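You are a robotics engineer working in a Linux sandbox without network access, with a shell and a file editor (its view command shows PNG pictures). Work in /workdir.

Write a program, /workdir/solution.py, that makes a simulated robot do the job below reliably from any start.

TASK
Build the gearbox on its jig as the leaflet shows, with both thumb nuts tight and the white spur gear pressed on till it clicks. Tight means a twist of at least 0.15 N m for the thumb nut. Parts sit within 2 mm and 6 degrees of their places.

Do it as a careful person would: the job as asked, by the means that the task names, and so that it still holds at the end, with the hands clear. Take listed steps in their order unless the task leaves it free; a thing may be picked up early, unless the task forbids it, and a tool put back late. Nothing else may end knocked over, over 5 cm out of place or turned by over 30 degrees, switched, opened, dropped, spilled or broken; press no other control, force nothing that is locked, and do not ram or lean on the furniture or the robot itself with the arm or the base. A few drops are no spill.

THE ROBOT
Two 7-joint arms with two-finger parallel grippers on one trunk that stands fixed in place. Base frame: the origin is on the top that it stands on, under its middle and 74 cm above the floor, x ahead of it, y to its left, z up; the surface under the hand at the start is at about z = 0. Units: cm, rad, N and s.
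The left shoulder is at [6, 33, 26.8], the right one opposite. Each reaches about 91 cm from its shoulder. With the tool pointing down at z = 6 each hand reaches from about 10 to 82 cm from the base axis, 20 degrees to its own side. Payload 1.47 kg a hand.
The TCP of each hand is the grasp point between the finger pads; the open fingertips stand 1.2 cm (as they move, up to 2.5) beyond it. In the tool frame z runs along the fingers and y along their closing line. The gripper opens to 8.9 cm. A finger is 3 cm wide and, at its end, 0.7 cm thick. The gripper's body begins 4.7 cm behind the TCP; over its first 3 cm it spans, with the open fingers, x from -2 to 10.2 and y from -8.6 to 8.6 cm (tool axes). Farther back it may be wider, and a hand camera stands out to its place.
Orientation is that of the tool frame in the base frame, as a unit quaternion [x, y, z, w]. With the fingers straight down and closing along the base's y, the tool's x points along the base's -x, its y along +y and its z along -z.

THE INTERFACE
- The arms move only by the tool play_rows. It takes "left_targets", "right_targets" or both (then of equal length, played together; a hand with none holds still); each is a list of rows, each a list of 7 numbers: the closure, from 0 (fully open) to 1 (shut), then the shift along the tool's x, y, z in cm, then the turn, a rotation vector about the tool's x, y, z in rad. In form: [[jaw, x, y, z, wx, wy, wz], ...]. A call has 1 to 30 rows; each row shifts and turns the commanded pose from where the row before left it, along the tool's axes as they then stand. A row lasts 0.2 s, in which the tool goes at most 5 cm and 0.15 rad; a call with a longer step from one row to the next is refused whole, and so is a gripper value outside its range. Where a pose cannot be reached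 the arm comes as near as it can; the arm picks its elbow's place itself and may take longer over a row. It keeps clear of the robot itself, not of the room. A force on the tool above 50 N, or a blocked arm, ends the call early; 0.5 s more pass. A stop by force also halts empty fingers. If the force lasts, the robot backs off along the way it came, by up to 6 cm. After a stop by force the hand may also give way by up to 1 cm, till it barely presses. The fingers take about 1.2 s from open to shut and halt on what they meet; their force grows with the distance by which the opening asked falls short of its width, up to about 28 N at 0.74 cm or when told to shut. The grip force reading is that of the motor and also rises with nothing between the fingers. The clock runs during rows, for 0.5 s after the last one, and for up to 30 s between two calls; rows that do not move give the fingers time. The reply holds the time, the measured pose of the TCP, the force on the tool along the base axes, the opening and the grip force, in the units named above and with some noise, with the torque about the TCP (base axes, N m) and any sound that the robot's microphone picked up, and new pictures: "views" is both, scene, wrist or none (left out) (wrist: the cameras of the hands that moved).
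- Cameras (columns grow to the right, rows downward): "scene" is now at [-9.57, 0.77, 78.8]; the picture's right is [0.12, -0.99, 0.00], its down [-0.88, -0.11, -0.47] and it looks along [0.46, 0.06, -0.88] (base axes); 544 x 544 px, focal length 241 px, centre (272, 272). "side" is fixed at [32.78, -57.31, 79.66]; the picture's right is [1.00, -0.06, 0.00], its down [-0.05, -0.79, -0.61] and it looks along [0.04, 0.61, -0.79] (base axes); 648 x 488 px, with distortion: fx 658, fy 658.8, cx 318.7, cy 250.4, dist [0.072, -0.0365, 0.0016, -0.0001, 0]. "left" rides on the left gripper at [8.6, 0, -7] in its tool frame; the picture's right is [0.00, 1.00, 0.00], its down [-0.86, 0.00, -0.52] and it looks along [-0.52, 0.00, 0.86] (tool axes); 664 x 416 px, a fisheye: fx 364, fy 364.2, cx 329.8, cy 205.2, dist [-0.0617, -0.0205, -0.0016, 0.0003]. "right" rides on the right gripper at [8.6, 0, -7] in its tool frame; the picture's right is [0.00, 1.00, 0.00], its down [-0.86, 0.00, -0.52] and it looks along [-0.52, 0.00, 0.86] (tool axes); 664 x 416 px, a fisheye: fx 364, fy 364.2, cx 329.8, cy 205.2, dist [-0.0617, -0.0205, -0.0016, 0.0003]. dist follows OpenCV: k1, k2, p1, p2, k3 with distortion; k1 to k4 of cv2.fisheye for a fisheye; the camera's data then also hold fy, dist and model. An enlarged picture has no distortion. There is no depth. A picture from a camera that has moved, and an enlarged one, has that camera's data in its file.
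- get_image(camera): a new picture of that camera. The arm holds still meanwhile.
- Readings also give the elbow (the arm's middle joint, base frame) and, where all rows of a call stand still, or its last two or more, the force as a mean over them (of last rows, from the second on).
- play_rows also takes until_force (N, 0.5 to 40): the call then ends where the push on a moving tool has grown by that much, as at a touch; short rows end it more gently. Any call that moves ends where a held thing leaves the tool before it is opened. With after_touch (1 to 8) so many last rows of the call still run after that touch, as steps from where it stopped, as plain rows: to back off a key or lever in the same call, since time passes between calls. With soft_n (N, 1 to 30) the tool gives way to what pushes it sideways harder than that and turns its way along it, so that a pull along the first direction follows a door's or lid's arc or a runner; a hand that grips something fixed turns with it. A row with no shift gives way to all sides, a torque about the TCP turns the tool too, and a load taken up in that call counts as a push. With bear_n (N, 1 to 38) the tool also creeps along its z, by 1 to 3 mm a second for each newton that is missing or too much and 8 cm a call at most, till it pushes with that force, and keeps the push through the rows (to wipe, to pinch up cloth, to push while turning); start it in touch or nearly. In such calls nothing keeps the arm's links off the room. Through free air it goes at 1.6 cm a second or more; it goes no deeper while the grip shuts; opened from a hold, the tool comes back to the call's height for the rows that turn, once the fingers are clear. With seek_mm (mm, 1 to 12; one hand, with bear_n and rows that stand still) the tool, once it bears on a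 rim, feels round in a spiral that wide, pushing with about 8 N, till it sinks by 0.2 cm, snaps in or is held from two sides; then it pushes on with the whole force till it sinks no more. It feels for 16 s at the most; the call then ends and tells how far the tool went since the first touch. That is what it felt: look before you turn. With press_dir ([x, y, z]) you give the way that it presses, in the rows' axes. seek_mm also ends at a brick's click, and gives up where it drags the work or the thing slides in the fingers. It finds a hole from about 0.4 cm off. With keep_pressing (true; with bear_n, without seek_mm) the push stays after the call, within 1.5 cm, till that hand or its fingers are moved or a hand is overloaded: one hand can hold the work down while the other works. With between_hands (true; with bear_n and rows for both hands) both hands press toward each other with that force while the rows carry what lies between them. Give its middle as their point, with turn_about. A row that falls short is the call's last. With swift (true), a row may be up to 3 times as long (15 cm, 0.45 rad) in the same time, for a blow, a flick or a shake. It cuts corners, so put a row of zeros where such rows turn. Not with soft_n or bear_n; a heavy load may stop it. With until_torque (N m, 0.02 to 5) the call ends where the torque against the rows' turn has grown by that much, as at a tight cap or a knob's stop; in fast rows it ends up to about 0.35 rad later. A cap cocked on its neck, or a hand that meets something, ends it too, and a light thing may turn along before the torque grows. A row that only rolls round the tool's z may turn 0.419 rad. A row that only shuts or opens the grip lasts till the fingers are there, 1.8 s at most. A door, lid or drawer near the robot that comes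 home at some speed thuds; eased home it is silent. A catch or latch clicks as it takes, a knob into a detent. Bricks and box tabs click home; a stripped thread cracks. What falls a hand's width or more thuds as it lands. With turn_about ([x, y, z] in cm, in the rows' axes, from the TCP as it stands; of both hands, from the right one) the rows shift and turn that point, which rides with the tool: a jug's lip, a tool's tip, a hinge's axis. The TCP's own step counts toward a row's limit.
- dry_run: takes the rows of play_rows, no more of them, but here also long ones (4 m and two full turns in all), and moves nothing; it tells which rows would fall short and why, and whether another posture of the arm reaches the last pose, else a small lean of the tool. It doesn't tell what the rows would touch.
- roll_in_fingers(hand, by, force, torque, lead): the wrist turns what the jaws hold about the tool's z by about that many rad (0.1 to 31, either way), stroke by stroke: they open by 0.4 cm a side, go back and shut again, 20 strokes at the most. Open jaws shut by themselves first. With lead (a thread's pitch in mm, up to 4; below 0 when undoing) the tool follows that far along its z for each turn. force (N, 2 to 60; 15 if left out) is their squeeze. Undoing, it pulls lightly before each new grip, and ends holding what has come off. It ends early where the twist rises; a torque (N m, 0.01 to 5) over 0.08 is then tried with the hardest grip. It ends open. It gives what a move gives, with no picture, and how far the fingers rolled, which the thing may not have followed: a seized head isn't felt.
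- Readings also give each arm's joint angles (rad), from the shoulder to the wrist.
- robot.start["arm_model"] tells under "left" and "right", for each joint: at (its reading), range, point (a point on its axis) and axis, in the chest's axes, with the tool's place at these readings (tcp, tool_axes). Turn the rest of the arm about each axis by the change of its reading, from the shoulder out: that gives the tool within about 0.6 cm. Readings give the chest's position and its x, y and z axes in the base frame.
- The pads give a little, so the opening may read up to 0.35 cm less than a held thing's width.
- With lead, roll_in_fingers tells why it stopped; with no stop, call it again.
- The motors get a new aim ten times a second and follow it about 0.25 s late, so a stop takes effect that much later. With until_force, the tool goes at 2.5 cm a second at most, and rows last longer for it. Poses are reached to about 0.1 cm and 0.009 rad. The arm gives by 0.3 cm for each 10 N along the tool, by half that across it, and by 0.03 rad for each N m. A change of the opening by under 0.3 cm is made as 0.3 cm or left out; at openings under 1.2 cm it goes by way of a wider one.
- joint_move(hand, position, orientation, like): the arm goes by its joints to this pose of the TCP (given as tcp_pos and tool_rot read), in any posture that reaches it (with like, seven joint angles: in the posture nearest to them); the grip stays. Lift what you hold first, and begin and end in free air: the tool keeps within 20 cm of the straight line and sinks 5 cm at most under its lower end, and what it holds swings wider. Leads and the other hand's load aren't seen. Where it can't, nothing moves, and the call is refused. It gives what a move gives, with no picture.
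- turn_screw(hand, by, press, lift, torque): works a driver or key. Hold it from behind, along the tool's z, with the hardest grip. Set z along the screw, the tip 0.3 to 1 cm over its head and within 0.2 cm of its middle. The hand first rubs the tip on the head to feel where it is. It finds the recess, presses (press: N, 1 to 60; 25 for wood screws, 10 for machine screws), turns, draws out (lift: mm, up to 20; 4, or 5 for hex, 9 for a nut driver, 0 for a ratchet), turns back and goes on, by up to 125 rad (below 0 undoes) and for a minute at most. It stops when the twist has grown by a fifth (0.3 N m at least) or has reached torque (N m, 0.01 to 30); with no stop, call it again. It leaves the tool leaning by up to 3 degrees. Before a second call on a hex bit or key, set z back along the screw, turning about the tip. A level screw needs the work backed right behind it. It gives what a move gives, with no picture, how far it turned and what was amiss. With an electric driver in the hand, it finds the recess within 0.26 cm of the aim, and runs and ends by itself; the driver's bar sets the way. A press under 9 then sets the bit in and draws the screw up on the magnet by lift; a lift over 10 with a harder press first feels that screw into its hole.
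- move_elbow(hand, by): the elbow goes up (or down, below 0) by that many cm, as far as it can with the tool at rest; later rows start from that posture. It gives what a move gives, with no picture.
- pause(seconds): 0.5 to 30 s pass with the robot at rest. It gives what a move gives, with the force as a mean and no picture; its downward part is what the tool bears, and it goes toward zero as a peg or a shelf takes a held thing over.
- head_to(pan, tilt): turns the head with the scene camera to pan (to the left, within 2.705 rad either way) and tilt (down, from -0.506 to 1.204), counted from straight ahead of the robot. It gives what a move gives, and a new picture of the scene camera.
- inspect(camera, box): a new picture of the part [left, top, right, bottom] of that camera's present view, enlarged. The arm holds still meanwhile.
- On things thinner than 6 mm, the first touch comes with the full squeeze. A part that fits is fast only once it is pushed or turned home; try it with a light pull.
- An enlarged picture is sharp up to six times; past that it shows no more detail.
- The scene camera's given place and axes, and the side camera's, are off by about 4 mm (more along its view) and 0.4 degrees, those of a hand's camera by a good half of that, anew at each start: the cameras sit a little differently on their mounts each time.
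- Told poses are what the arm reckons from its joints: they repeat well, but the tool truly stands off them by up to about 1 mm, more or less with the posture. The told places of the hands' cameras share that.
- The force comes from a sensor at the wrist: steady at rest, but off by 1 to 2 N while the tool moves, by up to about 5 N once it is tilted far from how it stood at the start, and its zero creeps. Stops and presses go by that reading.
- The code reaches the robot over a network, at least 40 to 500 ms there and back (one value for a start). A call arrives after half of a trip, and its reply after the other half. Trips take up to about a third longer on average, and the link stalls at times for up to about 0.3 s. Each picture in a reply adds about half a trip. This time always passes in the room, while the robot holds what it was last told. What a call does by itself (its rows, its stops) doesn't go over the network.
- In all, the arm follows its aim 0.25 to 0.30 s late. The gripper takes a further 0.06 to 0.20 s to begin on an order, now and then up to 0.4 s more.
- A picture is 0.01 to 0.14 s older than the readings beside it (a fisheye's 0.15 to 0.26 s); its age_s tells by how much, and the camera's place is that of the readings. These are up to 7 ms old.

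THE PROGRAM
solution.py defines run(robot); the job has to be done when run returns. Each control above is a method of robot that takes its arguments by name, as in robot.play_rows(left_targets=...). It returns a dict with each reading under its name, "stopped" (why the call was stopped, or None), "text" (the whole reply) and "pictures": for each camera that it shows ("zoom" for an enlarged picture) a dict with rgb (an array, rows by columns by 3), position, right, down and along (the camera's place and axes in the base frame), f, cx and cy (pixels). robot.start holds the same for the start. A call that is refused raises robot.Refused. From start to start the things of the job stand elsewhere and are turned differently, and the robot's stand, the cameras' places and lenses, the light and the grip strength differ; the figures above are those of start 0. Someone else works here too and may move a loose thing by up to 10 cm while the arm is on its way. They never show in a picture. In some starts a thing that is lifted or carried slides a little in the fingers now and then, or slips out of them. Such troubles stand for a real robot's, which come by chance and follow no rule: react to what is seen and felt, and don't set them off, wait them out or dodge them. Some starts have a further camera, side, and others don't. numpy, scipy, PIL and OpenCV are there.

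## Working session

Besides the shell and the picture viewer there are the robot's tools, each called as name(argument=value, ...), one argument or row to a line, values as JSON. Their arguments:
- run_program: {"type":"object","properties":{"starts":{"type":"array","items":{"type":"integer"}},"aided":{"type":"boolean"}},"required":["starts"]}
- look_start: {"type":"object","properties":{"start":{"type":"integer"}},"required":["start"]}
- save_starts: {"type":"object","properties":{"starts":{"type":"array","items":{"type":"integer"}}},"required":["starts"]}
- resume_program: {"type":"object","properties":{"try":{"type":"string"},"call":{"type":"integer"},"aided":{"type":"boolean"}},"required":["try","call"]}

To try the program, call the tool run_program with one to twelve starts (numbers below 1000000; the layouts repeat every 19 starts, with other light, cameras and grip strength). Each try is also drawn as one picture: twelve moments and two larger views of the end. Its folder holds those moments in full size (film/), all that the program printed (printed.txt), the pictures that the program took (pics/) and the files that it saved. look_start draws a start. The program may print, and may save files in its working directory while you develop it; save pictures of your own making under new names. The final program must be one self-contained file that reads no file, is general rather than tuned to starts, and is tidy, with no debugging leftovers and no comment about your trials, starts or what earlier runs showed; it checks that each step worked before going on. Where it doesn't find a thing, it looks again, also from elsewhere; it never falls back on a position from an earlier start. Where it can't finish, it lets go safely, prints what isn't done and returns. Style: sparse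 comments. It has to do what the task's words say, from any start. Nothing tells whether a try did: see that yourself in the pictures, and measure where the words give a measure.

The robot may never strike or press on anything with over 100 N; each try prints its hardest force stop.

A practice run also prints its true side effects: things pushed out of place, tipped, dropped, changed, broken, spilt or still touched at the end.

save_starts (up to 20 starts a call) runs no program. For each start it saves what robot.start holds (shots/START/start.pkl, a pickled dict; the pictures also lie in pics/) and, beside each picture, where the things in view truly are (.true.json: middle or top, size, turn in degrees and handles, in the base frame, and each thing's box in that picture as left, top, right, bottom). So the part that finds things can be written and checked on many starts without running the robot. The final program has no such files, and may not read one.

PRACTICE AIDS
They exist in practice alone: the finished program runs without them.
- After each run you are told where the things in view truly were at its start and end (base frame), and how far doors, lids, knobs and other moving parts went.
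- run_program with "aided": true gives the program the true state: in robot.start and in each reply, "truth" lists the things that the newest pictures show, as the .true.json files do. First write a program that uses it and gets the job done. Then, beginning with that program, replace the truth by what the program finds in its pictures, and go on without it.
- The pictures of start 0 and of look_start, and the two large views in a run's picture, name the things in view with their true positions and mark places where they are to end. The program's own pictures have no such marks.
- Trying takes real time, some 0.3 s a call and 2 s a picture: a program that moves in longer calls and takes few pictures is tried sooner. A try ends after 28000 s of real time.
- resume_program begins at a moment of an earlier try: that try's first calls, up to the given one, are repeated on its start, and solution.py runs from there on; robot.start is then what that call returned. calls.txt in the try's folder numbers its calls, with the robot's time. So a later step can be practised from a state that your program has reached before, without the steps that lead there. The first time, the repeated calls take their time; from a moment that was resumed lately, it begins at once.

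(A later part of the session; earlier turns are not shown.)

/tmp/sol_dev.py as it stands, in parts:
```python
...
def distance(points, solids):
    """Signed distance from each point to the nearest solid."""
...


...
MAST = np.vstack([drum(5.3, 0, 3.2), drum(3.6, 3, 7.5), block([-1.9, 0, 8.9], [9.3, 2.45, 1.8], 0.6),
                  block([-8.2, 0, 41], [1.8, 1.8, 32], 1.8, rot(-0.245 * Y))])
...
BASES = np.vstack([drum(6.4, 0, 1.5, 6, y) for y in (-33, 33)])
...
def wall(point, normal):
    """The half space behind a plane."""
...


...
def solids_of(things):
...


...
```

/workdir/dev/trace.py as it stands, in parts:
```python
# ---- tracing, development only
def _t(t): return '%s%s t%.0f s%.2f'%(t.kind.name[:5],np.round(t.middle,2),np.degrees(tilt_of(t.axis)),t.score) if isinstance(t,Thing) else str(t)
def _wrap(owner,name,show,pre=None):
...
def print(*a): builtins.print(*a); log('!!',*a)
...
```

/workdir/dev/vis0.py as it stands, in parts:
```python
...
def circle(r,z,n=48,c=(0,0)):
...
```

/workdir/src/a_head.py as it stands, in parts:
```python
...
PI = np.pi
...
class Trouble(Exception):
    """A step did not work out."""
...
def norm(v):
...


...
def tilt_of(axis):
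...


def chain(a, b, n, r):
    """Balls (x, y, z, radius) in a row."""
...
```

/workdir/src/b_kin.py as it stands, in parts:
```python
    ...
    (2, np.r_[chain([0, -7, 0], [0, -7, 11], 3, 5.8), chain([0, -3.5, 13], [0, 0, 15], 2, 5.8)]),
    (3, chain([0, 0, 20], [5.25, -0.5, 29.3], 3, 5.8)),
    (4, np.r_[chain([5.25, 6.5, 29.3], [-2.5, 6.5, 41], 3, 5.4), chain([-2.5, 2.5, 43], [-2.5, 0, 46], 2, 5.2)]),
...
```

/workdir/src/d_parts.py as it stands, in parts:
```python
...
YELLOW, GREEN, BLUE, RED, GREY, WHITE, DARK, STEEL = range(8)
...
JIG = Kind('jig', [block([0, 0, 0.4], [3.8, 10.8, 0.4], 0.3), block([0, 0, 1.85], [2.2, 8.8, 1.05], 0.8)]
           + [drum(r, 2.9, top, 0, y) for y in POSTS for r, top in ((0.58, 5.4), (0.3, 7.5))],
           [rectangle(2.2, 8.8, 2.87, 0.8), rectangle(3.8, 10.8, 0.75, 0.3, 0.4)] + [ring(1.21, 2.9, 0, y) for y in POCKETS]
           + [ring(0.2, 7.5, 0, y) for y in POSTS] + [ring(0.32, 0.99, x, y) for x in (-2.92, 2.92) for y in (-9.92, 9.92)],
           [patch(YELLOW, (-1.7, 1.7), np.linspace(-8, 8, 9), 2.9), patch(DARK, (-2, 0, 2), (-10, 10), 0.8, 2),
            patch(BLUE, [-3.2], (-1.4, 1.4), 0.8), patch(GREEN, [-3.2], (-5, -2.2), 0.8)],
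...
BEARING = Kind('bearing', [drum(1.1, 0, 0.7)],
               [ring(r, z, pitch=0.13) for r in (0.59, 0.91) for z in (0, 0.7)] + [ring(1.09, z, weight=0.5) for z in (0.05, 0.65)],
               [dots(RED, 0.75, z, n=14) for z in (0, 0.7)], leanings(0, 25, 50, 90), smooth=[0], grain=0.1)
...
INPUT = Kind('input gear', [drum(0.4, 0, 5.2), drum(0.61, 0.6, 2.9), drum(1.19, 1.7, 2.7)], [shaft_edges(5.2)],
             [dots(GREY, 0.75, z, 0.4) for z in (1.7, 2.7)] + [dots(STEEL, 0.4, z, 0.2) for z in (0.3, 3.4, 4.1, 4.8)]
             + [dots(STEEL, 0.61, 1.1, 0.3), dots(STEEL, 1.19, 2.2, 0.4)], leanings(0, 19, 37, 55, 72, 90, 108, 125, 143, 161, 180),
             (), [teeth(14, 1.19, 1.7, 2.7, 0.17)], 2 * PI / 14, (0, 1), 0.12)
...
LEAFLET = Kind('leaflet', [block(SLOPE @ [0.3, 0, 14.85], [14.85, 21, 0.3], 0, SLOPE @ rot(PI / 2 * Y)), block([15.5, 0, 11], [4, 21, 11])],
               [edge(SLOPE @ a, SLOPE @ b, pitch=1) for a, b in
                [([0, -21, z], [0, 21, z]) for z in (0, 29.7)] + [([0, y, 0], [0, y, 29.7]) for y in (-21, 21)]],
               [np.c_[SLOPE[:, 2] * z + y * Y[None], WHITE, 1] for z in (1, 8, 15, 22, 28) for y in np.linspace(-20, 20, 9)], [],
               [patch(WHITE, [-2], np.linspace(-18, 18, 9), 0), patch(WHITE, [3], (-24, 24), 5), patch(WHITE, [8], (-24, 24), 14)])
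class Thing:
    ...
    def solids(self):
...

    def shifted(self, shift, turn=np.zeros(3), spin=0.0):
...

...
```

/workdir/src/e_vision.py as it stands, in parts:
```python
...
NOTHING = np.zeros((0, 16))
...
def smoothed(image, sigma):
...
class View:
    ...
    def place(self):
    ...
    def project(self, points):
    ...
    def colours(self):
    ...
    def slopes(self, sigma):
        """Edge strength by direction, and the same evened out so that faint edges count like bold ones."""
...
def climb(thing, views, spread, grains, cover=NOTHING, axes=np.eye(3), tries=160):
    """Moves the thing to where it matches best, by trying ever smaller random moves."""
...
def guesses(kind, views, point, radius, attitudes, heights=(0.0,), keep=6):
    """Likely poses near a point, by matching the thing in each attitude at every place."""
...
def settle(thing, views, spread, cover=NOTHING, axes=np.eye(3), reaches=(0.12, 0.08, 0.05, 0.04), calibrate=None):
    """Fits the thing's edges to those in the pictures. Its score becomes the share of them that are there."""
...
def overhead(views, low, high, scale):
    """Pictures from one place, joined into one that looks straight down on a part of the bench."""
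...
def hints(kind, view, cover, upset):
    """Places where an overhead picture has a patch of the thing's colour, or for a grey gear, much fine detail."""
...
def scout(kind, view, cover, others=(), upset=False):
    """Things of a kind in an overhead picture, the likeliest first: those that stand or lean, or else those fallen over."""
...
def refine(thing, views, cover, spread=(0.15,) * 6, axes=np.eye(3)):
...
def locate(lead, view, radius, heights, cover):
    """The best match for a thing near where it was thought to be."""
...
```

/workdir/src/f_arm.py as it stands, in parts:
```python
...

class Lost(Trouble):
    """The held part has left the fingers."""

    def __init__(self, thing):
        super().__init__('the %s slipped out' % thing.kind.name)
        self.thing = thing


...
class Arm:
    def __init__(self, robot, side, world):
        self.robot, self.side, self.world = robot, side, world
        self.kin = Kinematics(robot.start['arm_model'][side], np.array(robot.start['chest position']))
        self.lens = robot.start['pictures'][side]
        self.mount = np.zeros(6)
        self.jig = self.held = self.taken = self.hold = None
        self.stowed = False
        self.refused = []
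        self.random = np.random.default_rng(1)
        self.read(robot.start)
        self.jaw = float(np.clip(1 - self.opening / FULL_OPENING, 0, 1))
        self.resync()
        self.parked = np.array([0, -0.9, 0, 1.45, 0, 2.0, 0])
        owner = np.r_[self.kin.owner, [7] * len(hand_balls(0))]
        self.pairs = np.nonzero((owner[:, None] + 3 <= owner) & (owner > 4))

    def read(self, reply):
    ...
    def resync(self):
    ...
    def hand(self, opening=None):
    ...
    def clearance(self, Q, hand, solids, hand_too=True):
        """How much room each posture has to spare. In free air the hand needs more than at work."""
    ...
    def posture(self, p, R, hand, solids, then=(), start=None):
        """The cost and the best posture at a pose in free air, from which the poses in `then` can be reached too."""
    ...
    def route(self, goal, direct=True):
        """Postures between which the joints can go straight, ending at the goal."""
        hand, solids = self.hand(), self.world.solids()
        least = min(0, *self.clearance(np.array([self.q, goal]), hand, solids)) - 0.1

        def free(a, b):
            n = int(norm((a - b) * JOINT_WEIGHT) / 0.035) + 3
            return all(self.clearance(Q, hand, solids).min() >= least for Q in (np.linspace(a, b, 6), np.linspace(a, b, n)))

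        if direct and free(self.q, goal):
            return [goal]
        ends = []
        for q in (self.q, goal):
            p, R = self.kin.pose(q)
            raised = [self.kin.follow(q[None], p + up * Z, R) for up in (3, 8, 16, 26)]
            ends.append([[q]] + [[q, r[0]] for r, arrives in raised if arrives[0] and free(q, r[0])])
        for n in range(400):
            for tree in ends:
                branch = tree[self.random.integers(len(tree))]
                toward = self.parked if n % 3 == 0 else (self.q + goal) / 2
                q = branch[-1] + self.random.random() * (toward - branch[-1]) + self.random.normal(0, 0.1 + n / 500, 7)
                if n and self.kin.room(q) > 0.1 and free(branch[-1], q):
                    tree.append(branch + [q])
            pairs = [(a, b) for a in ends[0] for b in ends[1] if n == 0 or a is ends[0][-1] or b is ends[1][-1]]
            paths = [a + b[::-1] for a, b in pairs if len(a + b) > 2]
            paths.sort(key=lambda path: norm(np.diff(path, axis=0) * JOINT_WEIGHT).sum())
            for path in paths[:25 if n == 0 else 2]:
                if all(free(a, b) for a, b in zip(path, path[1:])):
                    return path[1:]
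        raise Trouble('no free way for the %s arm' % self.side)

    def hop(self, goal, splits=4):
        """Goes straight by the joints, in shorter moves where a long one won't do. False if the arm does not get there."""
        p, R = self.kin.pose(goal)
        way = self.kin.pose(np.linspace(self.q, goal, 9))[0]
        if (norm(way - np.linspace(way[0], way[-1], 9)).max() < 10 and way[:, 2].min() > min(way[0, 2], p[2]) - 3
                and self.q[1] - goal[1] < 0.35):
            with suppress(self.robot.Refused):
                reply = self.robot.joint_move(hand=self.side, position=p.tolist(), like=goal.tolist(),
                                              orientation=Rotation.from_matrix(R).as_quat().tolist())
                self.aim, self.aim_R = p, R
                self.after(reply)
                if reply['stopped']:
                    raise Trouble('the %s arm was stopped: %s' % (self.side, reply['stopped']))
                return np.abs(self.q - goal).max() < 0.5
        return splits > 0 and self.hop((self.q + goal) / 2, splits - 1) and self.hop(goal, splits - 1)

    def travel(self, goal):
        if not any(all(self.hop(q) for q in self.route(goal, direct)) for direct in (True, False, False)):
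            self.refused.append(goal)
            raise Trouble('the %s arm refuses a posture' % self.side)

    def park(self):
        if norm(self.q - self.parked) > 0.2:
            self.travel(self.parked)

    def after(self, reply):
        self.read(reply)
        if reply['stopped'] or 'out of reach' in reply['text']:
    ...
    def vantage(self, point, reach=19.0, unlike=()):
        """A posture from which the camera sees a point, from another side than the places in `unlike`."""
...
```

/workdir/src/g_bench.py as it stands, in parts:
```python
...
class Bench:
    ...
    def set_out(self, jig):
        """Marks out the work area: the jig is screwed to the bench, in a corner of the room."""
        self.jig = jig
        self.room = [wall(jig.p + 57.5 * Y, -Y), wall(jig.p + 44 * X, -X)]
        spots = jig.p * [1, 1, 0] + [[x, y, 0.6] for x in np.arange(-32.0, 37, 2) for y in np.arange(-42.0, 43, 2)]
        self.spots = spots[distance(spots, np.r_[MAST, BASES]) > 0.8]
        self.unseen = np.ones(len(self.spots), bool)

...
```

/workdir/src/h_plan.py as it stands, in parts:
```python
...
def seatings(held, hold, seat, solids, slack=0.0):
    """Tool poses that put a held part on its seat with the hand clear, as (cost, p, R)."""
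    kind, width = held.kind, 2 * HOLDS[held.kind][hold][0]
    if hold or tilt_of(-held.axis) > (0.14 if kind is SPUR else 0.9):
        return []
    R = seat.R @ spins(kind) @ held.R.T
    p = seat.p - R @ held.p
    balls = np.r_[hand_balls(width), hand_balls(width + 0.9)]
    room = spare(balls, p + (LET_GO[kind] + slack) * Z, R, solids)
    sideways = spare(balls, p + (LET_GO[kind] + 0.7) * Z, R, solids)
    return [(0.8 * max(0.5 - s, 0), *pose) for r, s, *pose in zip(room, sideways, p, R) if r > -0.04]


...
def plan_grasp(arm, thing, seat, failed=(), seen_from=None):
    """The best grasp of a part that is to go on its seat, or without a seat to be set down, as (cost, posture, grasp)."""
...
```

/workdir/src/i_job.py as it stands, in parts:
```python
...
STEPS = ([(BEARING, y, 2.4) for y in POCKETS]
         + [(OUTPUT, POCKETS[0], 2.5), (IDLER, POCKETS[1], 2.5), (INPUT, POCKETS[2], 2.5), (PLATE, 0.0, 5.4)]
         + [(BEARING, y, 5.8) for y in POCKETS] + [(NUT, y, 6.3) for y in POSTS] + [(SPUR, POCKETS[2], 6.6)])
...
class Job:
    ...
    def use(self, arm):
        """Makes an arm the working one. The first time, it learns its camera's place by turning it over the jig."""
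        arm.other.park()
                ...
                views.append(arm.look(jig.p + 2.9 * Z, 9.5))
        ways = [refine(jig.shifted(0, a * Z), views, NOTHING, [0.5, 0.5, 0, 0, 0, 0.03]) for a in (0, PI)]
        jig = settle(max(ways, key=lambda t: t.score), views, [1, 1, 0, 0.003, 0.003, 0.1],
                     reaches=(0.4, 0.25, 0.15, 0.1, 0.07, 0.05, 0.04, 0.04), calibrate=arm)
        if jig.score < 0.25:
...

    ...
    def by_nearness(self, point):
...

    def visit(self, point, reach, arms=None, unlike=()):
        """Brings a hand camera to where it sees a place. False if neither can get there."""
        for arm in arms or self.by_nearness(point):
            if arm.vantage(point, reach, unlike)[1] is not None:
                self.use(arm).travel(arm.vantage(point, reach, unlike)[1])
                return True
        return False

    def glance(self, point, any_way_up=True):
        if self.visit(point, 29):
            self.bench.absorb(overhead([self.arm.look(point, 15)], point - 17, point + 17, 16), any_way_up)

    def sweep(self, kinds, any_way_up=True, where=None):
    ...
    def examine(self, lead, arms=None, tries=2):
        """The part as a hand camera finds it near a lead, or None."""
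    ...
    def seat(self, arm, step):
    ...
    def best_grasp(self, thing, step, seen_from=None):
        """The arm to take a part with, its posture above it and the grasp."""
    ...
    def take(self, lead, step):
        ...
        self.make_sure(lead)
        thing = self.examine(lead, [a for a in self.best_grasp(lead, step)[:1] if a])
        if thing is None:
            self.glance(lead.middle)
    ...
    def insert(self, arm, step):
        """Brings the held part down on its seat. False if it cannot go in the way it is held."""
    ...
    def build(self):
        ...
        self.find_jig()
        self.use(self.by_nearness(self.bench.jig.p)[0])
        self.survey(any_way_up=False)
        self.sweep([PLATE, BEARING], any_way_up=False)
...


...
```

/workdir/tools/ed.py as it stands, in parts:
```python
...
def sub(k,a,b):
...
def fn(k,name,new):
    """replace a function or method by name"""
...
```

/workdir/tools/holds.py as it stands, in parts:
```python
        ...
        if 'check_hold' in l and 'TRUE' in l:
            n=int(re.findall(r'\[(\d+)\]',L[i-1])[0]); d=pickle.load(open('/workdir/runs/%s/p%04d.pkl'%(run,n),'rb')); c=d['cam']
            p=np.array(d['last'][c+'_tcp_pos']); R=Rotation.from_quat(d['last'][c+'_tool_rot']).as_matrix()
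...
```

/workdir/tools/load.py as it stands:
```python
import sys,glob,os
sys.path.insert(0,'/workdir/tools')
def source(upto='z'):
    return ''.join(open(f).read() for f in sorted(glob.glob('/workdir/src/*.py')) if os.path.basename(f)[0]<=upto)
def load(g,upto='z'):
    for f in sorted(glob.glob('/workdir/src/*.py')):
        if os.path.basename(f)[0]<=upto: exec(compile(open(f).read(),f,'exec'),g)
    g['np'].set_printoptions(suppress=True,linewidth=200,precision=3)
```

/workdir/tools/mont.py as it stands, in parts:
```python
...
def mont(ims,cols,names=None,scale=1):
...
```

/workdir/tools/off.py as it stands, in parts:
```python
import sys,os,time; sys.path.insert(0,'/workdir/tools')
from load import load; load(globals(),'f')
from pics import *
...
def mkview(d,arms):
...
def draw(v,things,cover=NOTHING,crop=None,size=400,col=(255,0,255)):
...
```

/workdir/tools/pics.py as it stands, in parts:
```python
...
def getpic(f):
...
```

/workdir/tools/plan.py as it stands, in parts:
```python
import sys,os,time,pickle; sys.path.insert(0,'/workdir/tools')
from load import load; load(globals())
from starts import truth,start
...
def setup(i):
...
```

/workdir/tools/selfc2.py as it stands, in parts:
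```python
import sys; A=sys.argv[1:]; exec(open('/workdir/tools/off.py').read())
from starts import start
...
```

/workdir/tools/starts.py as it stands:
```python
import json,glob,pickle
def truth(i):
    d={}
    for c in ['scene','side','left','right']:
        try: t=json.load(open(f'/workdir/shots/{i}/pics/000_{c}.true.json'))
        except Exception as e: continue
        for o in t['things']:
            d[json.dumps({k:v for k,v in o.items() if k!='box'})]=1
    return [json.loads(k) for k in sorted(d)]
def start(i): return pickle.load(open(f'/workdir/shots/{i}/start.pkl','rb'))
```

```bash
cd /workdir; cat > /tmp/r16.py <<'E'
exec(open('/workdir/tools/plan.py').read())
from pics import getpic
np.set_printoptions(suppress=True,precision=2,linewidth=200)
job=setup(16); b=job.bench
b.built=[job.seat(job.arms[0],s) for s in STEPS[:9]]
d=getpic('/workdir/runs/029_start16/p0297.pkl')['last']
a=job.arms[0]; a.read(d); a.resync(); job.arms[1].read(d)
print(a.q, job.arms[1].q)
cost,q,o=a.vantage(np.array([12.09,19.3,1.64]),19)
print(cost,q,o[1]); hand,solids=a.hand(),b.solids()
print(a.clearance(np.array([a.q,q]),hand,solids))
print(a.clearance(np.linspace(a.q,q,20),hand,solids))
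for k in range(4):
    t=time.time()
    try: print(np.array(a.route(q)),time.time()-t)
    except Trouble as e: print(e,time.time()-t)
E
python3 /tmp/r16.py; sed -n 514,530p runs/029_start16/log.txt | cut -c1-200
```

```text
[ 2.58 -1.09 -1.2   2.49 -0.99  1.4   1.98] [ 0.   -0.9  -0.    1.45  0.    2.   -0.  ]
2.277820939042235 [ 2.33 -1.94 -0.82  3.02 -0.86  2.02  2.5 ] [10.72 18.93 14.27]
[4.72 0.06]
[4.72 4.37 4.27 4.4  4.49 4.83 5.13 4.54 3.98 3.44 2.94 2.47 2.03 1.63 1.26 0.94 0.65 0.41 0.21 0.06]
[[ 2.33 -1.94 -0.82  3.02 -0.86  2.02  2.5 ]] 0.010708093643188477
[[ 2.33 -1.94 -0.82  3.02 -0.86  2.02  2.5 ]] 0.010749340057373047
[[ 2.33 -1.94 -0.82  3.02 -0.86  2.02  2.5 ]] 0.01078343391418457
[[ 2.33 -1.94 -0.82  3.02 -0.86  2.02  2.5 ]] 0.01119542121887207
!! upper input bearing: no free way for the left arm
> recover
   [298] t689 play_ l [19.52  1.05 15.49] f [ 0.5 -0.3 -0.9] w 1.29 
> MOUNT upper input bearing
> take beari[12.09 19.3   1.64] t5 s1.30
 plan_grasp: right 4.52 hold 0 open 3.6 direct 0 pitch 0.20 tilt 0.17 (17.7s)
 plan_grasp: left 2.25 hold 0 open 3.6 direct 1 pitch 0.20 tilt 0.28 (7.0s)
!! upper input bearing: no free way for the left arm
> recover
   [299] t720 play_ l [19.52  1.05 15.49] f [ 0.3 -0.1 -0.7] w 1.29 
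> MOUNT upper input bearing
> take beari[12.09 19.3   1.64] t5 s1.30
 plan_grasp: right 4.52 hold 0 open 3.6 direct 0 pitch 0.20 tilt 0.17 (18.4s)
 plan_grasp: left 2.25 hold 0 open 3.6 direct 1 pitch 0.20 tilt 0.28 (7.2s)
!! upper input bearing: no free way for the left arm
> recover
   [300] t751 play_ l [19.52  1.05 15.49] f [ 0.1  0.  -0.8] w 1.29 
```

```bash
cd /workdir; grep -n 'find_jig\|use:' runs/029_start16/log.txt | cut -c1-250; grep -n 'absorb' runs/029_start16/log.txt | head -3 | cut -c1-700; python3 - <<'E'
exec(open('/workdir/tools/plan.py').read())
print([ (o['name'],o['centre'],o['yaw']) for o in truth(16) if 'leaf' in o['name'] or 'instr' in o['name']])
job=setup(16); print(job.arms[0].kin.limits)
E
```

```text
9: find_jig: jig[19.61  0.83  3.75] t0 s0.93['leafl[40.43 -2.17 11.  ] t0 s0.80', 'leafl[ 41.83 -63.83  11.  ] t0 s0.65'] (15.1s)
20: use: right [19.47  0.89  0.  ] [-0.32  0.16  0.2 ] mount [ 0.38  0.02 -0.43  0.11 -0.06 -0.  ][0.62 0.66 0.65 0.64] (25.0s)
464: use: left [19.49  1.06  0.  ] [0.06 0.11 0.01] mount [ 0.05 -0.02 -0.03  0.39  0.01  0.01][0.23 0.3  0.3  0.25] (38.8s)
36: absorb: gear [21,-19,0.6:1.43] beari[10,15,0.6:1.34 19,-19,0.6:1.09] top p[31,3,0.4:1.44] idler[30,-19,2.1:1.06] outpu[6,-21,2.1:0.81] spur [30,-28,0.8:1.04 2,-31,2.1:0.70] beari[15,15,1.6:1.35 11,13,1.7:1.34 8,17,1.7:1.32 7,10,1.8:1.30 12,19,1.6:1.30 4,14,2.0:1.26] thumb[36,-9,0.6:1.39 33,24,0.7:1.33] input[8,4,2.6:0.74 1,-31,2.6:0.57] unseen 213 (45.3s)
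110: absorb: gear [21,-19,0.6:1.43] beari[10,15,0.6:1.34 19,-19,0.6:1.09] top p[31,3,0.4:1.49] idler[30,-19,2.1:1.06] outpu[6,-21,2.1:0.81] spur [30,-28,0.8:1.04 15,14,2.1:0.72] beari[8,17,1.7:1.32 12,19,1.6:1.30 20,1,3.4:1.28 4,14,2.0:1.26 15,15,1.6:1.22] thumb[36,-9,0.6:1.39 33,24,0.7:1.33] input[8,4,2.6:0.74 1,-31,2.6:0.57] unseen 209 (12.6s)
321: absorb: gear [21,-19,0.6:1.43 17,5,0.6:1.02] beari[10,15,0.6:1.34 19,-19,0.6:1.09] top p[31,3,0.5:1.46] idler[] outpu[] spur [30,-28,0.8:1.04 25,-11,2.8:0.78] beari[8,17,1.7:1.32 12,19,1.6:1.30 4,14,2.0:1.26] thumb[36,-9,0.6:1.39 33,24,0.7:1.33] input[] unseen 209 (3.8s)
[('gearbox leaflet', [50.1, -1.6, 13.3], -88.0)]
[[-3.054  3.054]
 [-2.025  2.059]
 [-3.054  3.054]
 [-0.052  3.159]
 [-3.054  3.054]
 [-1.658  3.107]
 [-3.054  3.054]]
```

```bash
cd /workdir; cat > /tmp/r16.py <<'E'
exec(open('/workdir/tools/plan.py').read())
from pics import getpic
np.set_printoptions(suppress=True,precision=2,linewidth=200)
job=setup(16); b=job.bench
b.leaflets=[Thing(LEAFLET,[40.4,-2.2,0]),Thing(LEAFLET,[41.8,-63.8,0])]
b.built=[job.seat(job.arms[0],s) for s in STEPS[:9]]
d=getpic('/workdir/runs/029_start16/p0297.pkl')['last']
a=job.arms[0]; a.read(d); a.resync(); job.arms[1].read(d)
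for dx in np.linspace(-.15,.15,7):
  cost,q,o=a.vantage(np.array([12.09+dx,19.3,1.64]),19)
  hand,solids=a.hand(),b.solids()
  print(cost,q,o[1],a.clearance(np.linspace(a.q,q,20),hand,solids).min())
  t=time.time()
  try: print(len(a.route(q)),time.time()-t)
  except Trouble as e: print(e,time.time()-t)
lead=min(b.leads[BEARING],key=lambda t:norm(t.middle-[12,19.3,1.6]))
cost,q,g=plan_grasp(a,lead,job.seat(a,STEPS[9]))
print(cost,q, a.clearance(np.linspace(a.q,q,20),hand,solids))
E
python3 /tmp/r16.py; sed -n 500,513p runs/029_start16/log.txt | head -1 | cut -c1-200;  grep -n 'jm l' runs/029_start16/log.txt | tail -5 | cut -c1-200
```

```text
5.550351308135514 [-2.84  1.81 -2.35  3.04  0.82  1.88  0.9 ] [10.72 18.59 14.27] -10.763152970919384
no free way for the left arm 8.42238974571228
5.5832577781121 [-2.78  1.75 -2.37  3.05  0.79  1.82  0.95] [10.77 18.59 14.27] -10.661161768065886
no free way for the left arm 13.634636878967285
2.2773980165436263 [ 2.33 -1.94 -0.82  3.03 -0.86  2.02  2.5 ] [10.67 18.93 14.27] 0.017171242899260974
1 0.013192892074584961
2.277820939042235 [ 2.33 -1.94 -0.82  3.02 -0.86  2.02  2.5 ] [10.72 18.93 14.27] 0.05812228283684284
1 0.011531829833984375
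2.278176108317726 [ 2.33 -1.95 -0.82  3.02 -0.86  2.03  2.5 ] [10.77 18.93 14.27] 0.0993586964401576
1 0.009531259536743164
2.2784633981742357 [ 2.34 -1.95 -0.82  3.02 -0.86  2.03  2.5 ] [10.82 18.93 14.27] 0.14088011740369133
1 0.009377241134643555
2.278682685150963 [ 2.34 -1.95 -0.83  3.02 -0.87  2.03  2.5 ] [10.87 18.93 14.27] 0.1826861647673983
1 0.01039886474609375
3.225376249200906 [ 2.48 -1.93 -1.12  3.   -1.09  2.17 -2.75] [ 4.72  3.88  3.27  2.77  2.4   2.45  2.61  2.7   2.71  2.43  2.18  1.95  1.68  1.4   1.15  0.91 -0.09 -0.4   0.31  0.14]
   [293] t652 play_ l [19.54  0.95 10.  ] f [ 0.3 -0.4 -0.6] w 1.29 
476:   [277] t624 jm l [ 4.29 13.83  9.47] [ 2.48 -1.39 -1.03  3.06 -1.01  1.44  1.9 ] OFF [ 2.42 -1.32 -0.98  3.07 -0.96  1.36  1.85]
487:   [284] t638 jm l [19.44  1.04 12.16] [ 2.61 -1.11 -1.3   2.53 -1.09  1.35  2.01] OFF [ 2.64 -1.22 -1.29  2.53 -1.15  1.44  2.05]
597:   [311] t1034 jm l [19.56  1.03 31.54] [ 2.5  -0.89 -0.87  2.17 -0.64  1.64  1.82] OFF [ 2.6  -0.99 -0.88  2.16 -0.71  1.71  1.9 ]
598:   [312] t1036 jm l [30.51 21.54 38.32] [ 1.14 -0.58 -0.45  2.03 -0.21  1.84  1.01]
599:   [313] t1038 jm l [17.67 33.01 66.15] [-0.   -0.9  -0.    1.45  0.    2.   -0.  ]
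```

```bash
cd /workdir; grep -n '!!\|MOUNT' runs/029_start14/log.txt | cut -c1-110 | head -50
```

```text
35:> MOUNT lower output bearing
80:> MOUNT lower idler bearing
126:> MOUNT lower input bearing
169:> MOUNT output gear
205:> MOUNT idler gear
244:> MOUNT input gear
268:!! input gear: the input gear slipped out
303:> MOUNT input gear
537:!! input gear: the input gear is not where it was
556:> MOUNT input gear
560:!! input gear: no free way for the left arm
578:> MOUNT input gear
600:!! input gear: the input gear is not where it was
620:> MOUNT input gear
654:!! input gear: no free way for the left arm
658:!! input gear: no free way for the left arm
663:!! input gear: the left arm was stopped: stopped (left hand): the arm was blocked (upper arm on something 
684:> MOUNT input gear
725:!! input gear: no free way for the left arm
729:!! input gear: no free way for the left arm
748:> MOUNT input gear
1061:!! input gear: no free way for the left arm
1075:> MOUNT input gear
1093:!! input gear: no free way for the left arm
1107:> MOUNT input gear
1380:!! input gear: no free way for the right arm
1383:!! Stopped: gave up on the input gear. Not done: input gear, top plate, upper output bearing, upper idler
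```

```bash
cd /workdir; sed -n '556,560p;648,664p;720,729p;1057,1061p;1090,1093p;1376,1380p' runs/029_start14/log.txt | cut -c1-170
```

```text
> MOUNT input gear
> take input[-32.22  -0.85   2.26] t40 s0.69
 plan_grasp: left 2.13 hold 0 open 2.2 direct 1 pitch 0.20 tilt 0.49 (10.3s)
 plan_grasp: right 2.37 hold 0 open 2.2 direct 1 pitch 0.20 tilt 0.49 (10.9s)
!! input gear: no free way for the left arm
 locate: input[-25.26  16.55   1.03] t99 s0.32 TRUE d[-50.06  15.65  -0.17] t90 (2.1s)
   [423] t1330 jm l [-21.26  20.33  12.17] [ 2.19 -0.48  0.57  2.76  0.29  0.83  0.41]
   [424] t1332 jm l [-17.22  24.62  11.8 ] [ 2.43 -0.71  0.41  2.94  0.34  0.89  0.18]
   [425] pic left survey
 locate: input[-18.54  25.36   1.92] t33 s0.26 TRUE d[-43.34  24.46   0.72] t90 (2.2s)
> glance [ 13.71 -37.61   0.6 ]
!! input gear: no free way for the left arm
> recover
   [426] t1351 play_ l [-17.19  24.58  11.81] f [ 0.1  0.8 -0.1] w 8.88 
> make_good
!! input gear: no free way for the left arm
> recover
   [427] t1365 play_ l [-17.2   24.58  11.81] f [ 0.2  0.5 -0.1] w 8.88 
> make_good
   [428] t1372 jm l [-17.22  24.57  37.85] [ 2.38 -0.8   0.25  2.29  0.19  1.62  0.2 ] OFF [ 2.36 -0.79  0.24  2.23  0.18  1.69  0.2 ] the left upper arm leant on somethi
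!! input gear: the left arm was stopped: stopped (left hand): the arm was blocked (upper arm on something outside); the commanded pose is now the measured one
> recover
 locate: input[-28.07  15.58   2.84] t66 s0.33 TRUE d[-52.87  14.68   1.64] t90 (2.4s)
   [472] t1472 jm l [-28.29  11.96  11.82] [ 1.84 -0.07  0.75  2.44  0.07  0.75  0.71] hardest press of base, trunk or arm so far: 57 N stops so far: 1
   [473] pic left survey
 locate: input[-29.77  13.03   2.32] t33 s0.32 TRUE d[-54.57  12.13   1.12] t90 (2.3s)
> glance [ 13.71 -37.61   0.6 ]
!! input gear: no free way for the left arm
> recover
   [474] t1493 play_ l [-28.29  11.98  11.87] f [ 0.5  0.8 -0.2] w 8.88  hardest press of base, trunk or arm so far: 57 N stops so far: 1
> make_good
!! input gear: no free way for the left arm
   [717] pic right glance [65.71 38.39  0.6 ]
 locate: input[  1.2  -37.47   2.2 ] t108 s0.31 TRUE d[-23.6  -38.37   1.  ] t90 (4.3s)
   [718] t2400 jm r [ 12.36 -51.89  41.7 ] [-0.72 -1.01 -0.24  2.22 -0.17  1.79  0.15] hardest press of base, trunk or arm so far: 57 N stops so far: 1
   [719] t2402 jm r [ 17.7  -33.    66.14] [ 0.   -0.9   0.    1.45  0.    2.    0.  ] hardest press of base, trunk or arm so far: 57 N stops so far: 1
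!! input gear: no free way for the left arm
   [739] pic scene survey
 absorb: gear [31,-24,0.6:1.46 42,-43,0.6:1.13] beari[19,17,0.6:1.46 55,4,0.6:1.08] top p[41,-4,0.5:1.48 46,-43,0.4:0.78] idler[] outpu[] spur [18,-16,0.8:2.00 34,-58,2.3
 survey: err [-0.15 -0.45  0.  ] (45.1s)
!! input gear: no free way for the left arm
   [948] t3193 jm r [24.35 33.72 18.32] [-1.51 -1.52  0.91  0.72  2.06  2.02  1.78] OFF [-1.53 -1.55  0.85  0.73  2.14  2.05  1.8 ] hardest press of base, trunk or arm so
   [949] pic right glance [19.71 38.39  0.6 ]
 absorb: gear [31,-24,0.6:1.46 28,-56,0.6:1.07] beari[19,17,0.6:1.42 31,-22,0.6:1.34] top p[41,-4,0.4:1.44 28,3,0.4:0.79] idler[] outpu[] spur [18,-16,0.9:2.00 35,5,3.0:0
> glance [-2.29 34.39  0.6 ]
!! input gear: no free way for the right arm
```

```bash
cd /workdir; cat > /tmp/e.py <<'E'
import sys; sys.path.insert(0,'/workdir/tools')
from ed import *
sub('f','''class Lost(Trouble):''','''class NoWay(Trouble):
    """An arm cannot get into a posture."""


class Lost(Trouble):''')
sub('f','''        self.refused = []
''','''        self.refused, self.trail = [], []
''')
sub('f','''        """Postures between which the joints can go straight, ending at the goal."""''','''        """Postures between which the joints can go straight, ending at the goal; none if no way is found."""''')
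sub('f','''        for n in range(400):
            for tree in ends:''','''        ends[0] += [[self.q] + self.trail[:k] for k in range(1, len(self.trail) + 1)]
        for n in range(400):
            for tree in ends:''')
sub('f','''        raise Trouble('no free way for the %s arm' % self.side)
''','''        return []
''')
sub('f','''                self.aim, self.aim_R = p, R
                self.after(reply)''','''                self.aim, self.aim_R, self.trail = p, R, [self.q] + self.trail[:4]
                self.after(reply)''')
fn('f','travel','''
    def travel(self, goal):
        for direct in (True, False, False):
            path = self.route(goal, direct)
            if not path:
                break
            if all(self.hop(q) for q in path):
                return
        self.refused.append(goal)
        raise NoWay('no free way for the %s arm' % self.side)
''')
fn('i','visit','''
    def visit(self, point, reach, arms=None, unlike=()):
        """Brings a hand camera to where it sees a place. False if neither can get there."""
        for limit in (4, np.inf):
            for arm in arms or self.by_nearness(point):
                cost, q, _ = arm.vantage(point, reach, unlike)
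                if cost < limit:
                    with suppress(NoWay):
                        self.use(arm).travel(q)
                        return True
        return False
''')
sub('i','''        thing = self.examine(lead, [a for a in self.best_grasp(lead, step)[:1] if a])
''','''        arm = self.best_grasp(lead, step)[0]
        thing = self.examine(lead, arm and [arm, arm.other])
''')
sub('i','''        ways = [refine(jig.shifted(0, a * Z), views, NOTHING, [0.5, 0.5, 0, 0, 0, 0.03]) for a in (0, PI)]
        jig = settle(max(ways, key=lambda t: t.score), views, [1, 1, 0, 0.003, 0.003, 0.1],
''','''        cover = solids_of(bench.built)
        ways = [refine(jig.shifted(0, a * Z), views, cover, [0.5, 0.5, 0, 0, 0, 0.03]) for a in (0, PI)]
        jig = settle(max(ways, key=lambda t: t.score), views, [1, 1, 0, 0.003, 0.003, 0.1], cover,
''')
sub('i','''        self.use(self.by_nearness(self.bench.jig.p)[0])
''','''        for arm in self.by_nearness(self.bench.jig.p):
            with suppress(Trouble):
                self.use(arm)
''')
sub('g','wall(jig.p + 57.5 * Y, -Y)','wall(jig.p + 56.5 * Y, -Y)')
sub('g','''        self.spots = spots[distance(spots, np.r_[MAST, BASES]) > 0.8]''','''        self.spots = spots[(distance(spots, np.r_[MAST, BASES]) > 0.8) & (spots[:, 0] > -4)]''')
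sub('b','''    (3, chain([0, 0, 20], [5.25, -0.5, 29.3], 3, 5.8)),''','''    (3, np.r_[chain([0, 0, 20], [2.6, -0.25, 24.6], 2, 5.8), [[5.25, -0.5, 29.3, 6.6]]]),''')
E
python3 /tmp/e.py; python3 tools/pics.py 3 0.62 029_start14:163,372,485,725,171,172; python3 - <<'E'
import sys; sys.path.insert(0,'/workdir/tools')
from starts import truth
import numpy as np
for i in range(19):
    T=[o for o in truth(i) if any(k in o['name'] for k in('gear','bearing','nut','plate')) and 'leaf' not in o['name']]
    print(i,min((round(o['centre'][0],1),round(o['centre'][1],1),o['name']) for o in T),end='; ')
E
```

```text
0 (19.7, 23.8, 'gearbox bearing'); 1 (7.6, 55.7, 'top plate'); 2 (9.8, 13.9, 'idler gear'); 3 (12.0, -16.5, 'spur gear'); 4 (7.9, 18.1, 'gearbox bearing'); 5 (19.2, -0.5, 'thumb nut'); 6 (12.6, 14.6, 'gearbox bearing'); 7 (7.2, -6.9, 'input gear'); 8 (11.1, -3.7, 'thumb nut'); 9 (10.2, -10.4, 'idler gear'); 10 (3.7, -11.8, 'output gear'); 11 (21.2, 16.0, 'gearbox bearing'); 12 (17.0, -0.1, 'input gear'); 13 (22.1, 20.6, 'gearbox bearing'); 14 (9.2, -10.8, 'input gear'); 15 (8.6, -18.1, 'output gear'); 16 (4.3, 13.8, 'gearbox bearing'); 17 (12.2, 25.9, 'thumb nut'); 18 (12.6, 8.6, 'idler gear'); 
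```

View /workdir/view/a.png

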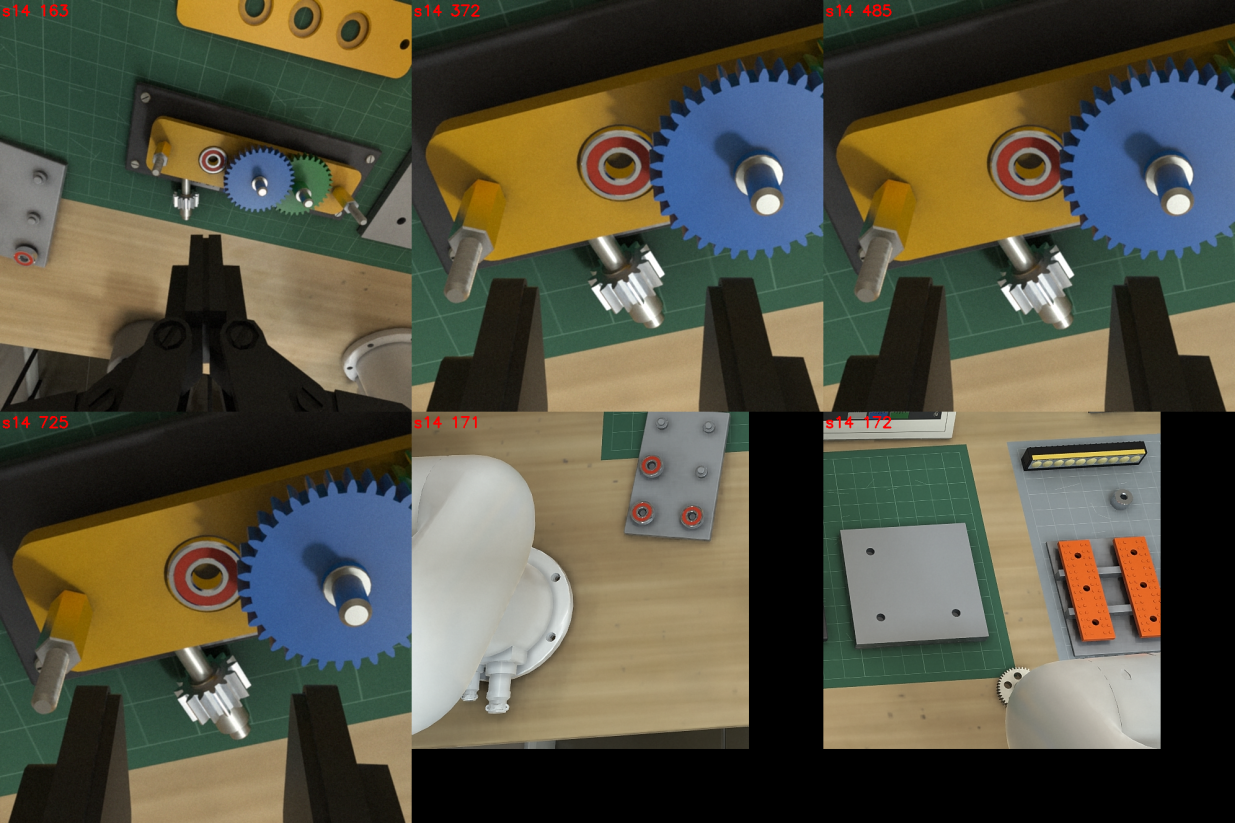

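```bash
cd /workdir; cat > /tmp/l.py <<'E'
exec(open('/workdir/tools/off.py').read().replace("load(globals(),'f')","load(globals())"))
np.set_printoptions(suppress=True,precision=2,linewidth=200)
run='029_start14'
def T(t): return '%s t%.0f s%.2f'%(np.round(t.middle,2),np.degrees(tilt_of(t.axis)),t.score)
arms={}
jig=Thing(JIG,[29.5,-4,0]); built=[Thing(k,jig.p+[0,y,z]) for k,y,z in STEPS[:5]]; cover=np.r_[MAST,solids_of([jig]+built)]
true=np.array([24.8,0.9,1.2])
ims=[]
v=mkview(getpic('/workdir/runs/%s/p0163.pkl'%run),arms); print(v.d['tag'],v.eye,v.rgb.shape)
S=[mkview(getpic('/workdir/runs/%s/p%04d.pkl'%(run,n)),arms) for n in range(168,178)]
for s in S: s.eye+=[-0.15,-0.45,0]
for o in (overhead([v],true-17,true+17,16),overhead(S,true-17,true+17,16)):
    for upset in (False,True):
        h=hints(INPUT,o,MAST,upset); print(upset,len(h),np.round(norm((h-true)[:,:2])[:20],1))
        t=time.time(); F=scout(INPUT,o,MAST,(),upset); print([T(t) for t in F[:5]],time.time()-t)
    G=guesses(INPUT,[o],true,2,[R for R in INPUT.attitudes if R[2,2]<.75],keep=4)
    G=[climb(g,[o],[.2,.2,.1,.15,.15,.15],INPUT.grain*np.array([1,1,.8,.6,.5,.5]),tries=100) for g in G]; print('near truth',[T(t) for t in G])
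    G=[climb(g,[o],[.2,.2,.1,.15,.15,.15],INPUT.grain*np.array([1,1,.8,.6,.5,.5]),cover,tries=100) for g in G]; print('with cover',[T(t) for t in G])
    ims.append(draw(o,[max(G,key=lambda t:t.score)],crop=5))
for n in (163,372,725):
    v=mkview(getpic('/workdir/runs/%s/p%04d.pkl'%(run,n)),arms)
    t=time.time(); r=locate(Thing(INPUT,true-2.6*Z+[1,-1,0]),v,2.2,(0,2.9),cover); print(n,T(r),time.time()-t); ims.append(draw(v,[r],cover,crop=5))
cv2.imwrite('/workdir/view/a.png',mont(ims,3,[str(i) for i in range(len(ims))],1))
E
python3 /tmp/l.py
```

```text
glance [23.43 -1.48  0.  ] [38.13  2.53 24.76] (664, 664, 3)
False 65 [ 5.  17.3  1.8 16.3 17.7  9.8 11.   3.7  9.6  9.7 14.   7.3 12.9 13.6 12.3  6.8 15.   5.5 15.8 10.3]
['[24.52 13.09  2.36] t36 s0.55', '[19.92 14.04  2.25] t43 s0.55', '[32.91  5.02  2.67] t14 s0.53', '[ 32.94 -11.33   2.62] t17 s0.51', '[25.53  0.56  2.75] t10 s0.51'] 4.504245042800903
True 10 [ 0.2 15.   6.8  4.9 10.5  4.5 15.7  5.4  9.4 15.5]
['[32.93  5.42  2.55] t168 s0.46', '[16.37 13.24  1.52] t65 s0.43', '[ 32.82 -11.16   2.22] t166 s0.40', '[25.44  0.94  2.6 ] t161 s0.38', '[28.63  5.18  2.25] t135 s0.32'] 4.468163728713989
near truth ['[25.33  0.82  2.18] t125 s0.37', '[25.48  0.9   2.69] t158 s0.49', '[25.44  0.87  2.68] t168 s0.52', '[25.14  0.19  2.26] t136 s0.51']
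with cover ['[25.21  0.8   1.95] t123 s0.49', '[25.53  0.9   2.68] t161 s0.48', '[25.36  0.85  2.63] t169 s0.52', '[25.15  0.16  2.2 ] t135 s0.47']
False 65 [ 5.1 18.   1.2 15.5  9.9 14.3  3.3 13.6  7.7  7.5 12.8  5.6  5.2 12.6  6.6  8.3  5.1 14.8 11.1  3.3]
['[22.62 13.73  2.61] t25 s0.59', '[ 25.96 -13.44   2.53] t25 s0.57', '[17.89 14.18  2.61] t20 s0.56', '[24.77  0.41  2.3 ] t35 s0.52', '[25.81 -9.93  2.4 ] t32 s0.48'] 4.5260725021362305
True 10 [ 0.6 18.1 14.7  7.1 14.5  4.8 12.5  8.3 10.9  5.3]
['[23.03 14.38  1.48] t75 s0.59', '[14.18 13.75  1.05] t80 s0.52', '[26.12  5.66  2.16] t150 s0.46', '[ 25.96 -11.94   2.25] t140 s0.44', '[25.98 -2.34  2.27] t148 s0.43'] 4.4411187171936035
near truth ['[24.19  0.45  2.1 ] t132 s0.63', '[25.94 -0.72  2.35] t145 s0.56', '[25.08  0.5   2.09] t142 s0.55', '[25.59 -0.14  1.09] t112 s0.55']
with cover ['[23.83  0.3   2.06] t110 s0.49', '[25.92 -0.86  2.14] t140 s0.51', '[25.2   0.47  1.85] t141 s0.51', '[25.74 -0.15  1.08] t121 s0.50']
163 [25.35  0.82  1.8 ] t56 s0.37 1.9105684757232666
372 [24.76  0.91  0.7 ] t92 s0.56 1.9456877708435059
725 [24.78  0.88  0.71] t92 s0.57 1.9552226066589355
```

View /workdir/view/a.png

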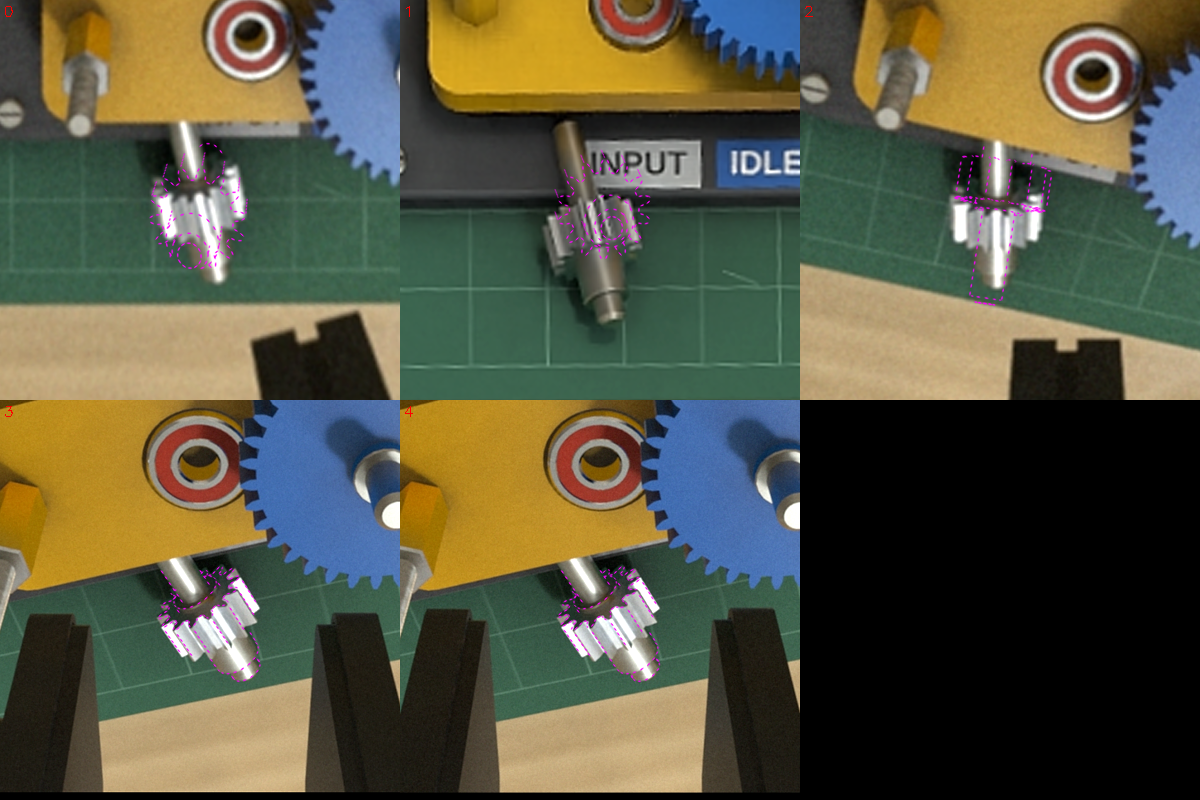

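```bash
cd /workdir; cat > /tmp/s.py <<'E'
import pickle,glob,collections
out=collections.OrderedDict()
for f in sorted(glob.glob('/workdir/runs/*/p[0-9]*.pkl')):
    try: d=pickle.load(open(f,'rb'))
    except Exception: continue
    for o in d.get('truth') or []:
        if o['name']=='input gear' and (o.get('tilt') or 0)>45:
            out.setdefault((f.split('/')[-2],tuple(round(c) for c in o['centre']),round(o['tilt'])),[]).append('%s%s'%(f[-8:-4].lstrip('0'),d['cam'][0]+d['tag'][:2]))
for k,v in out.items(): print(k,len(v),' '.join(v[:16]))
E
python3 /tmp/s.py; ls dev
```

```text
('017_start3', (14, 2, 1), 90) 35 99rin 102rta 105rta 110rin 113rin 119rin 121rta 124rta 129rin 132rin 138rin 140rta 142rta 144rgl 150ssu 151ssu
('021_start0', (30, 10, 4), 57) 5 164lin 167lin 169lin 171lta 175lta
('021_start0', (30, 10, 9), 56) 2 180lin 182lpu
('029_start14', (25, 1, 1), 90) 224 163rgl 168ssu 169ssu 170ssu 171ssu 172ssu 173ssu 174ssu 175ssu 176ssu 177ssu 180rin 182rin 187ssu 188ssu 189ssu
dbg.py
dims.py
e1.py
e10.py
e11.py
e2.py
e3.py
e4.py
e5.py
e6.py
e7.py
e8.py
e9.py
jigs.pkl
lib0.py
mounts.pkl
t_col.py
t_dim.py
t_jig.py
t_kin.py
t_loc.py
t_mem.py
t_part.py
t_plan.py
t_survey.py
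trace.py
vis0.py
```

```bash
cd /workdir; cat > /tmp/l.py <<'E'
exec(open('/workdir/tools/off.py').read().replace("load(globals(),'f')","load(globals())"))
np.set_printoptions(suppress=True,precision=2,linewidth=200)
def heatmap(view):
    scale=view.f/view.eye[2]; field=view.slopes(0.06*scale)[0]; field=field/(norm(field)+10)[...,None]; sigma=0.55*1.19*scale
    steel=view.colours()[STEEL]; return smoothed(norm(field)*steel,sigma)-0.7*smoothed(steel,3*sigma)
ims=[]
for run,true,g,s0,J in (('029_start14',[24.8,.9,1.2],163,168,(29.5,-4)),('017_start3',[14,2,1.2],144,149,(19.5,1))):
    true=np.array(true); arms={}; J=np.r_[J,0]
    v=mkview(getpic('/workdir/runs/%s/p%04d.pkl'%(run,g)),arms)
    S=[mkview(getpic(f),arms) for f in ['/workdir/runs/%s/p%04d.pkl'%(run,n) for n in range(s0,s0+11)] if os.path.exists(f)]; S=[s for s in S if s.d['cam']=='scene']
    for o in (overhead([v],true-17,true+17,16),overhead(S,np.r_[-3,J[1]-42,0],J+[36,42,0],16)):
        h=hints(INPUT,o,MAST,True); H=heatmap(o); uv=np.round(o.project(h)).astype(int)
        print(len(S),[(tuple(np.round(p[:2]).astype(int).tolist()),round(float(H[b,a]),2),'TRUE'*int(norm((p-true)[:2])<2.5)) for p,(a,b) in zip(h[:10],uv)])
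        im=o.rgb[...,::-1].copy()
        for k,p in enumerate(uv[:8]): cv2.circle(im,tuple(p.tolist()),30,(255,0,255),2); cv2.putText(im,str(k),tuple((p+25).tolist()),0,1.2,(255,0,255),2)
        ims.append(cv2.resize(im,None,fx=600/im.shape[0],fy=600/im.shape[0],interpolation=cv2.INTER_AREA))
cv2.imwrite('/workdir/view/a.png',np.vstack([np.hstack([cv2.resize(i,(600,600)) if n%2==0 else cv2.resize(i,(760,600)) for n,i in enumerate(ims[k:k+2])]) for k in (0,2)]))
E
python3 /tmp/l.py
```

```text
10 [((25, 1), 0.49, 'TRUE'), ((28, -14), 0.33, ''), ((28, -5), 0.29, ''), ((30, 0), 0.23, ''), ((28, -9), 0.21, ''), ((28, 4), 0.21, ''), ((33, -13), 0.17, ''), ((27, 6), 0.13, ''), ((33, 6), 0.12, ''), ((15, 13), 0.08, '')]
10 [((25, 1), 0.51, 'TRUE'), ((12, 14), 0.31, ''), ((58, -6), 0.3, ''), ((-2, -31), 0.29, ''), ((13, 20), 0.28, ''), ((32, -37), 0.27, ''), ((27, -37), 0.27, ''), ((29, -37), 0.27, ''), ((32, -12), 0.26, ''), ((-2, 32), 0.26, '')]
10 [((14, 3), 0.47, 'TRUE'), ((18, 8), 0.27, ''), ((18, -9), 0.23, ''), ((19, 5), 0.21, ''), ((18, 0), 0.19, ''), ((23, -8), 0.18, ''), ((17, 11), 0.16, ''), ((18, -5), 0.15, ''), ((23, 11), 0.14, ''), ((12, -4), 0.12, '')]
10 [((14, 2), 0.46, 'TRUE'), ((16, 5), 0.42, ''), ((49, 4), 0.32, ''), ((21, 1), 0.21, ''), ((45, 15), 0.21, ''), ((21, 9), 0.21, ''), ((13, 22), 0.2, ''), ((21, -3), 0.19, ''), ((22, -9), 0.19, ''), ((16, -9), 0.17, '')]
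```

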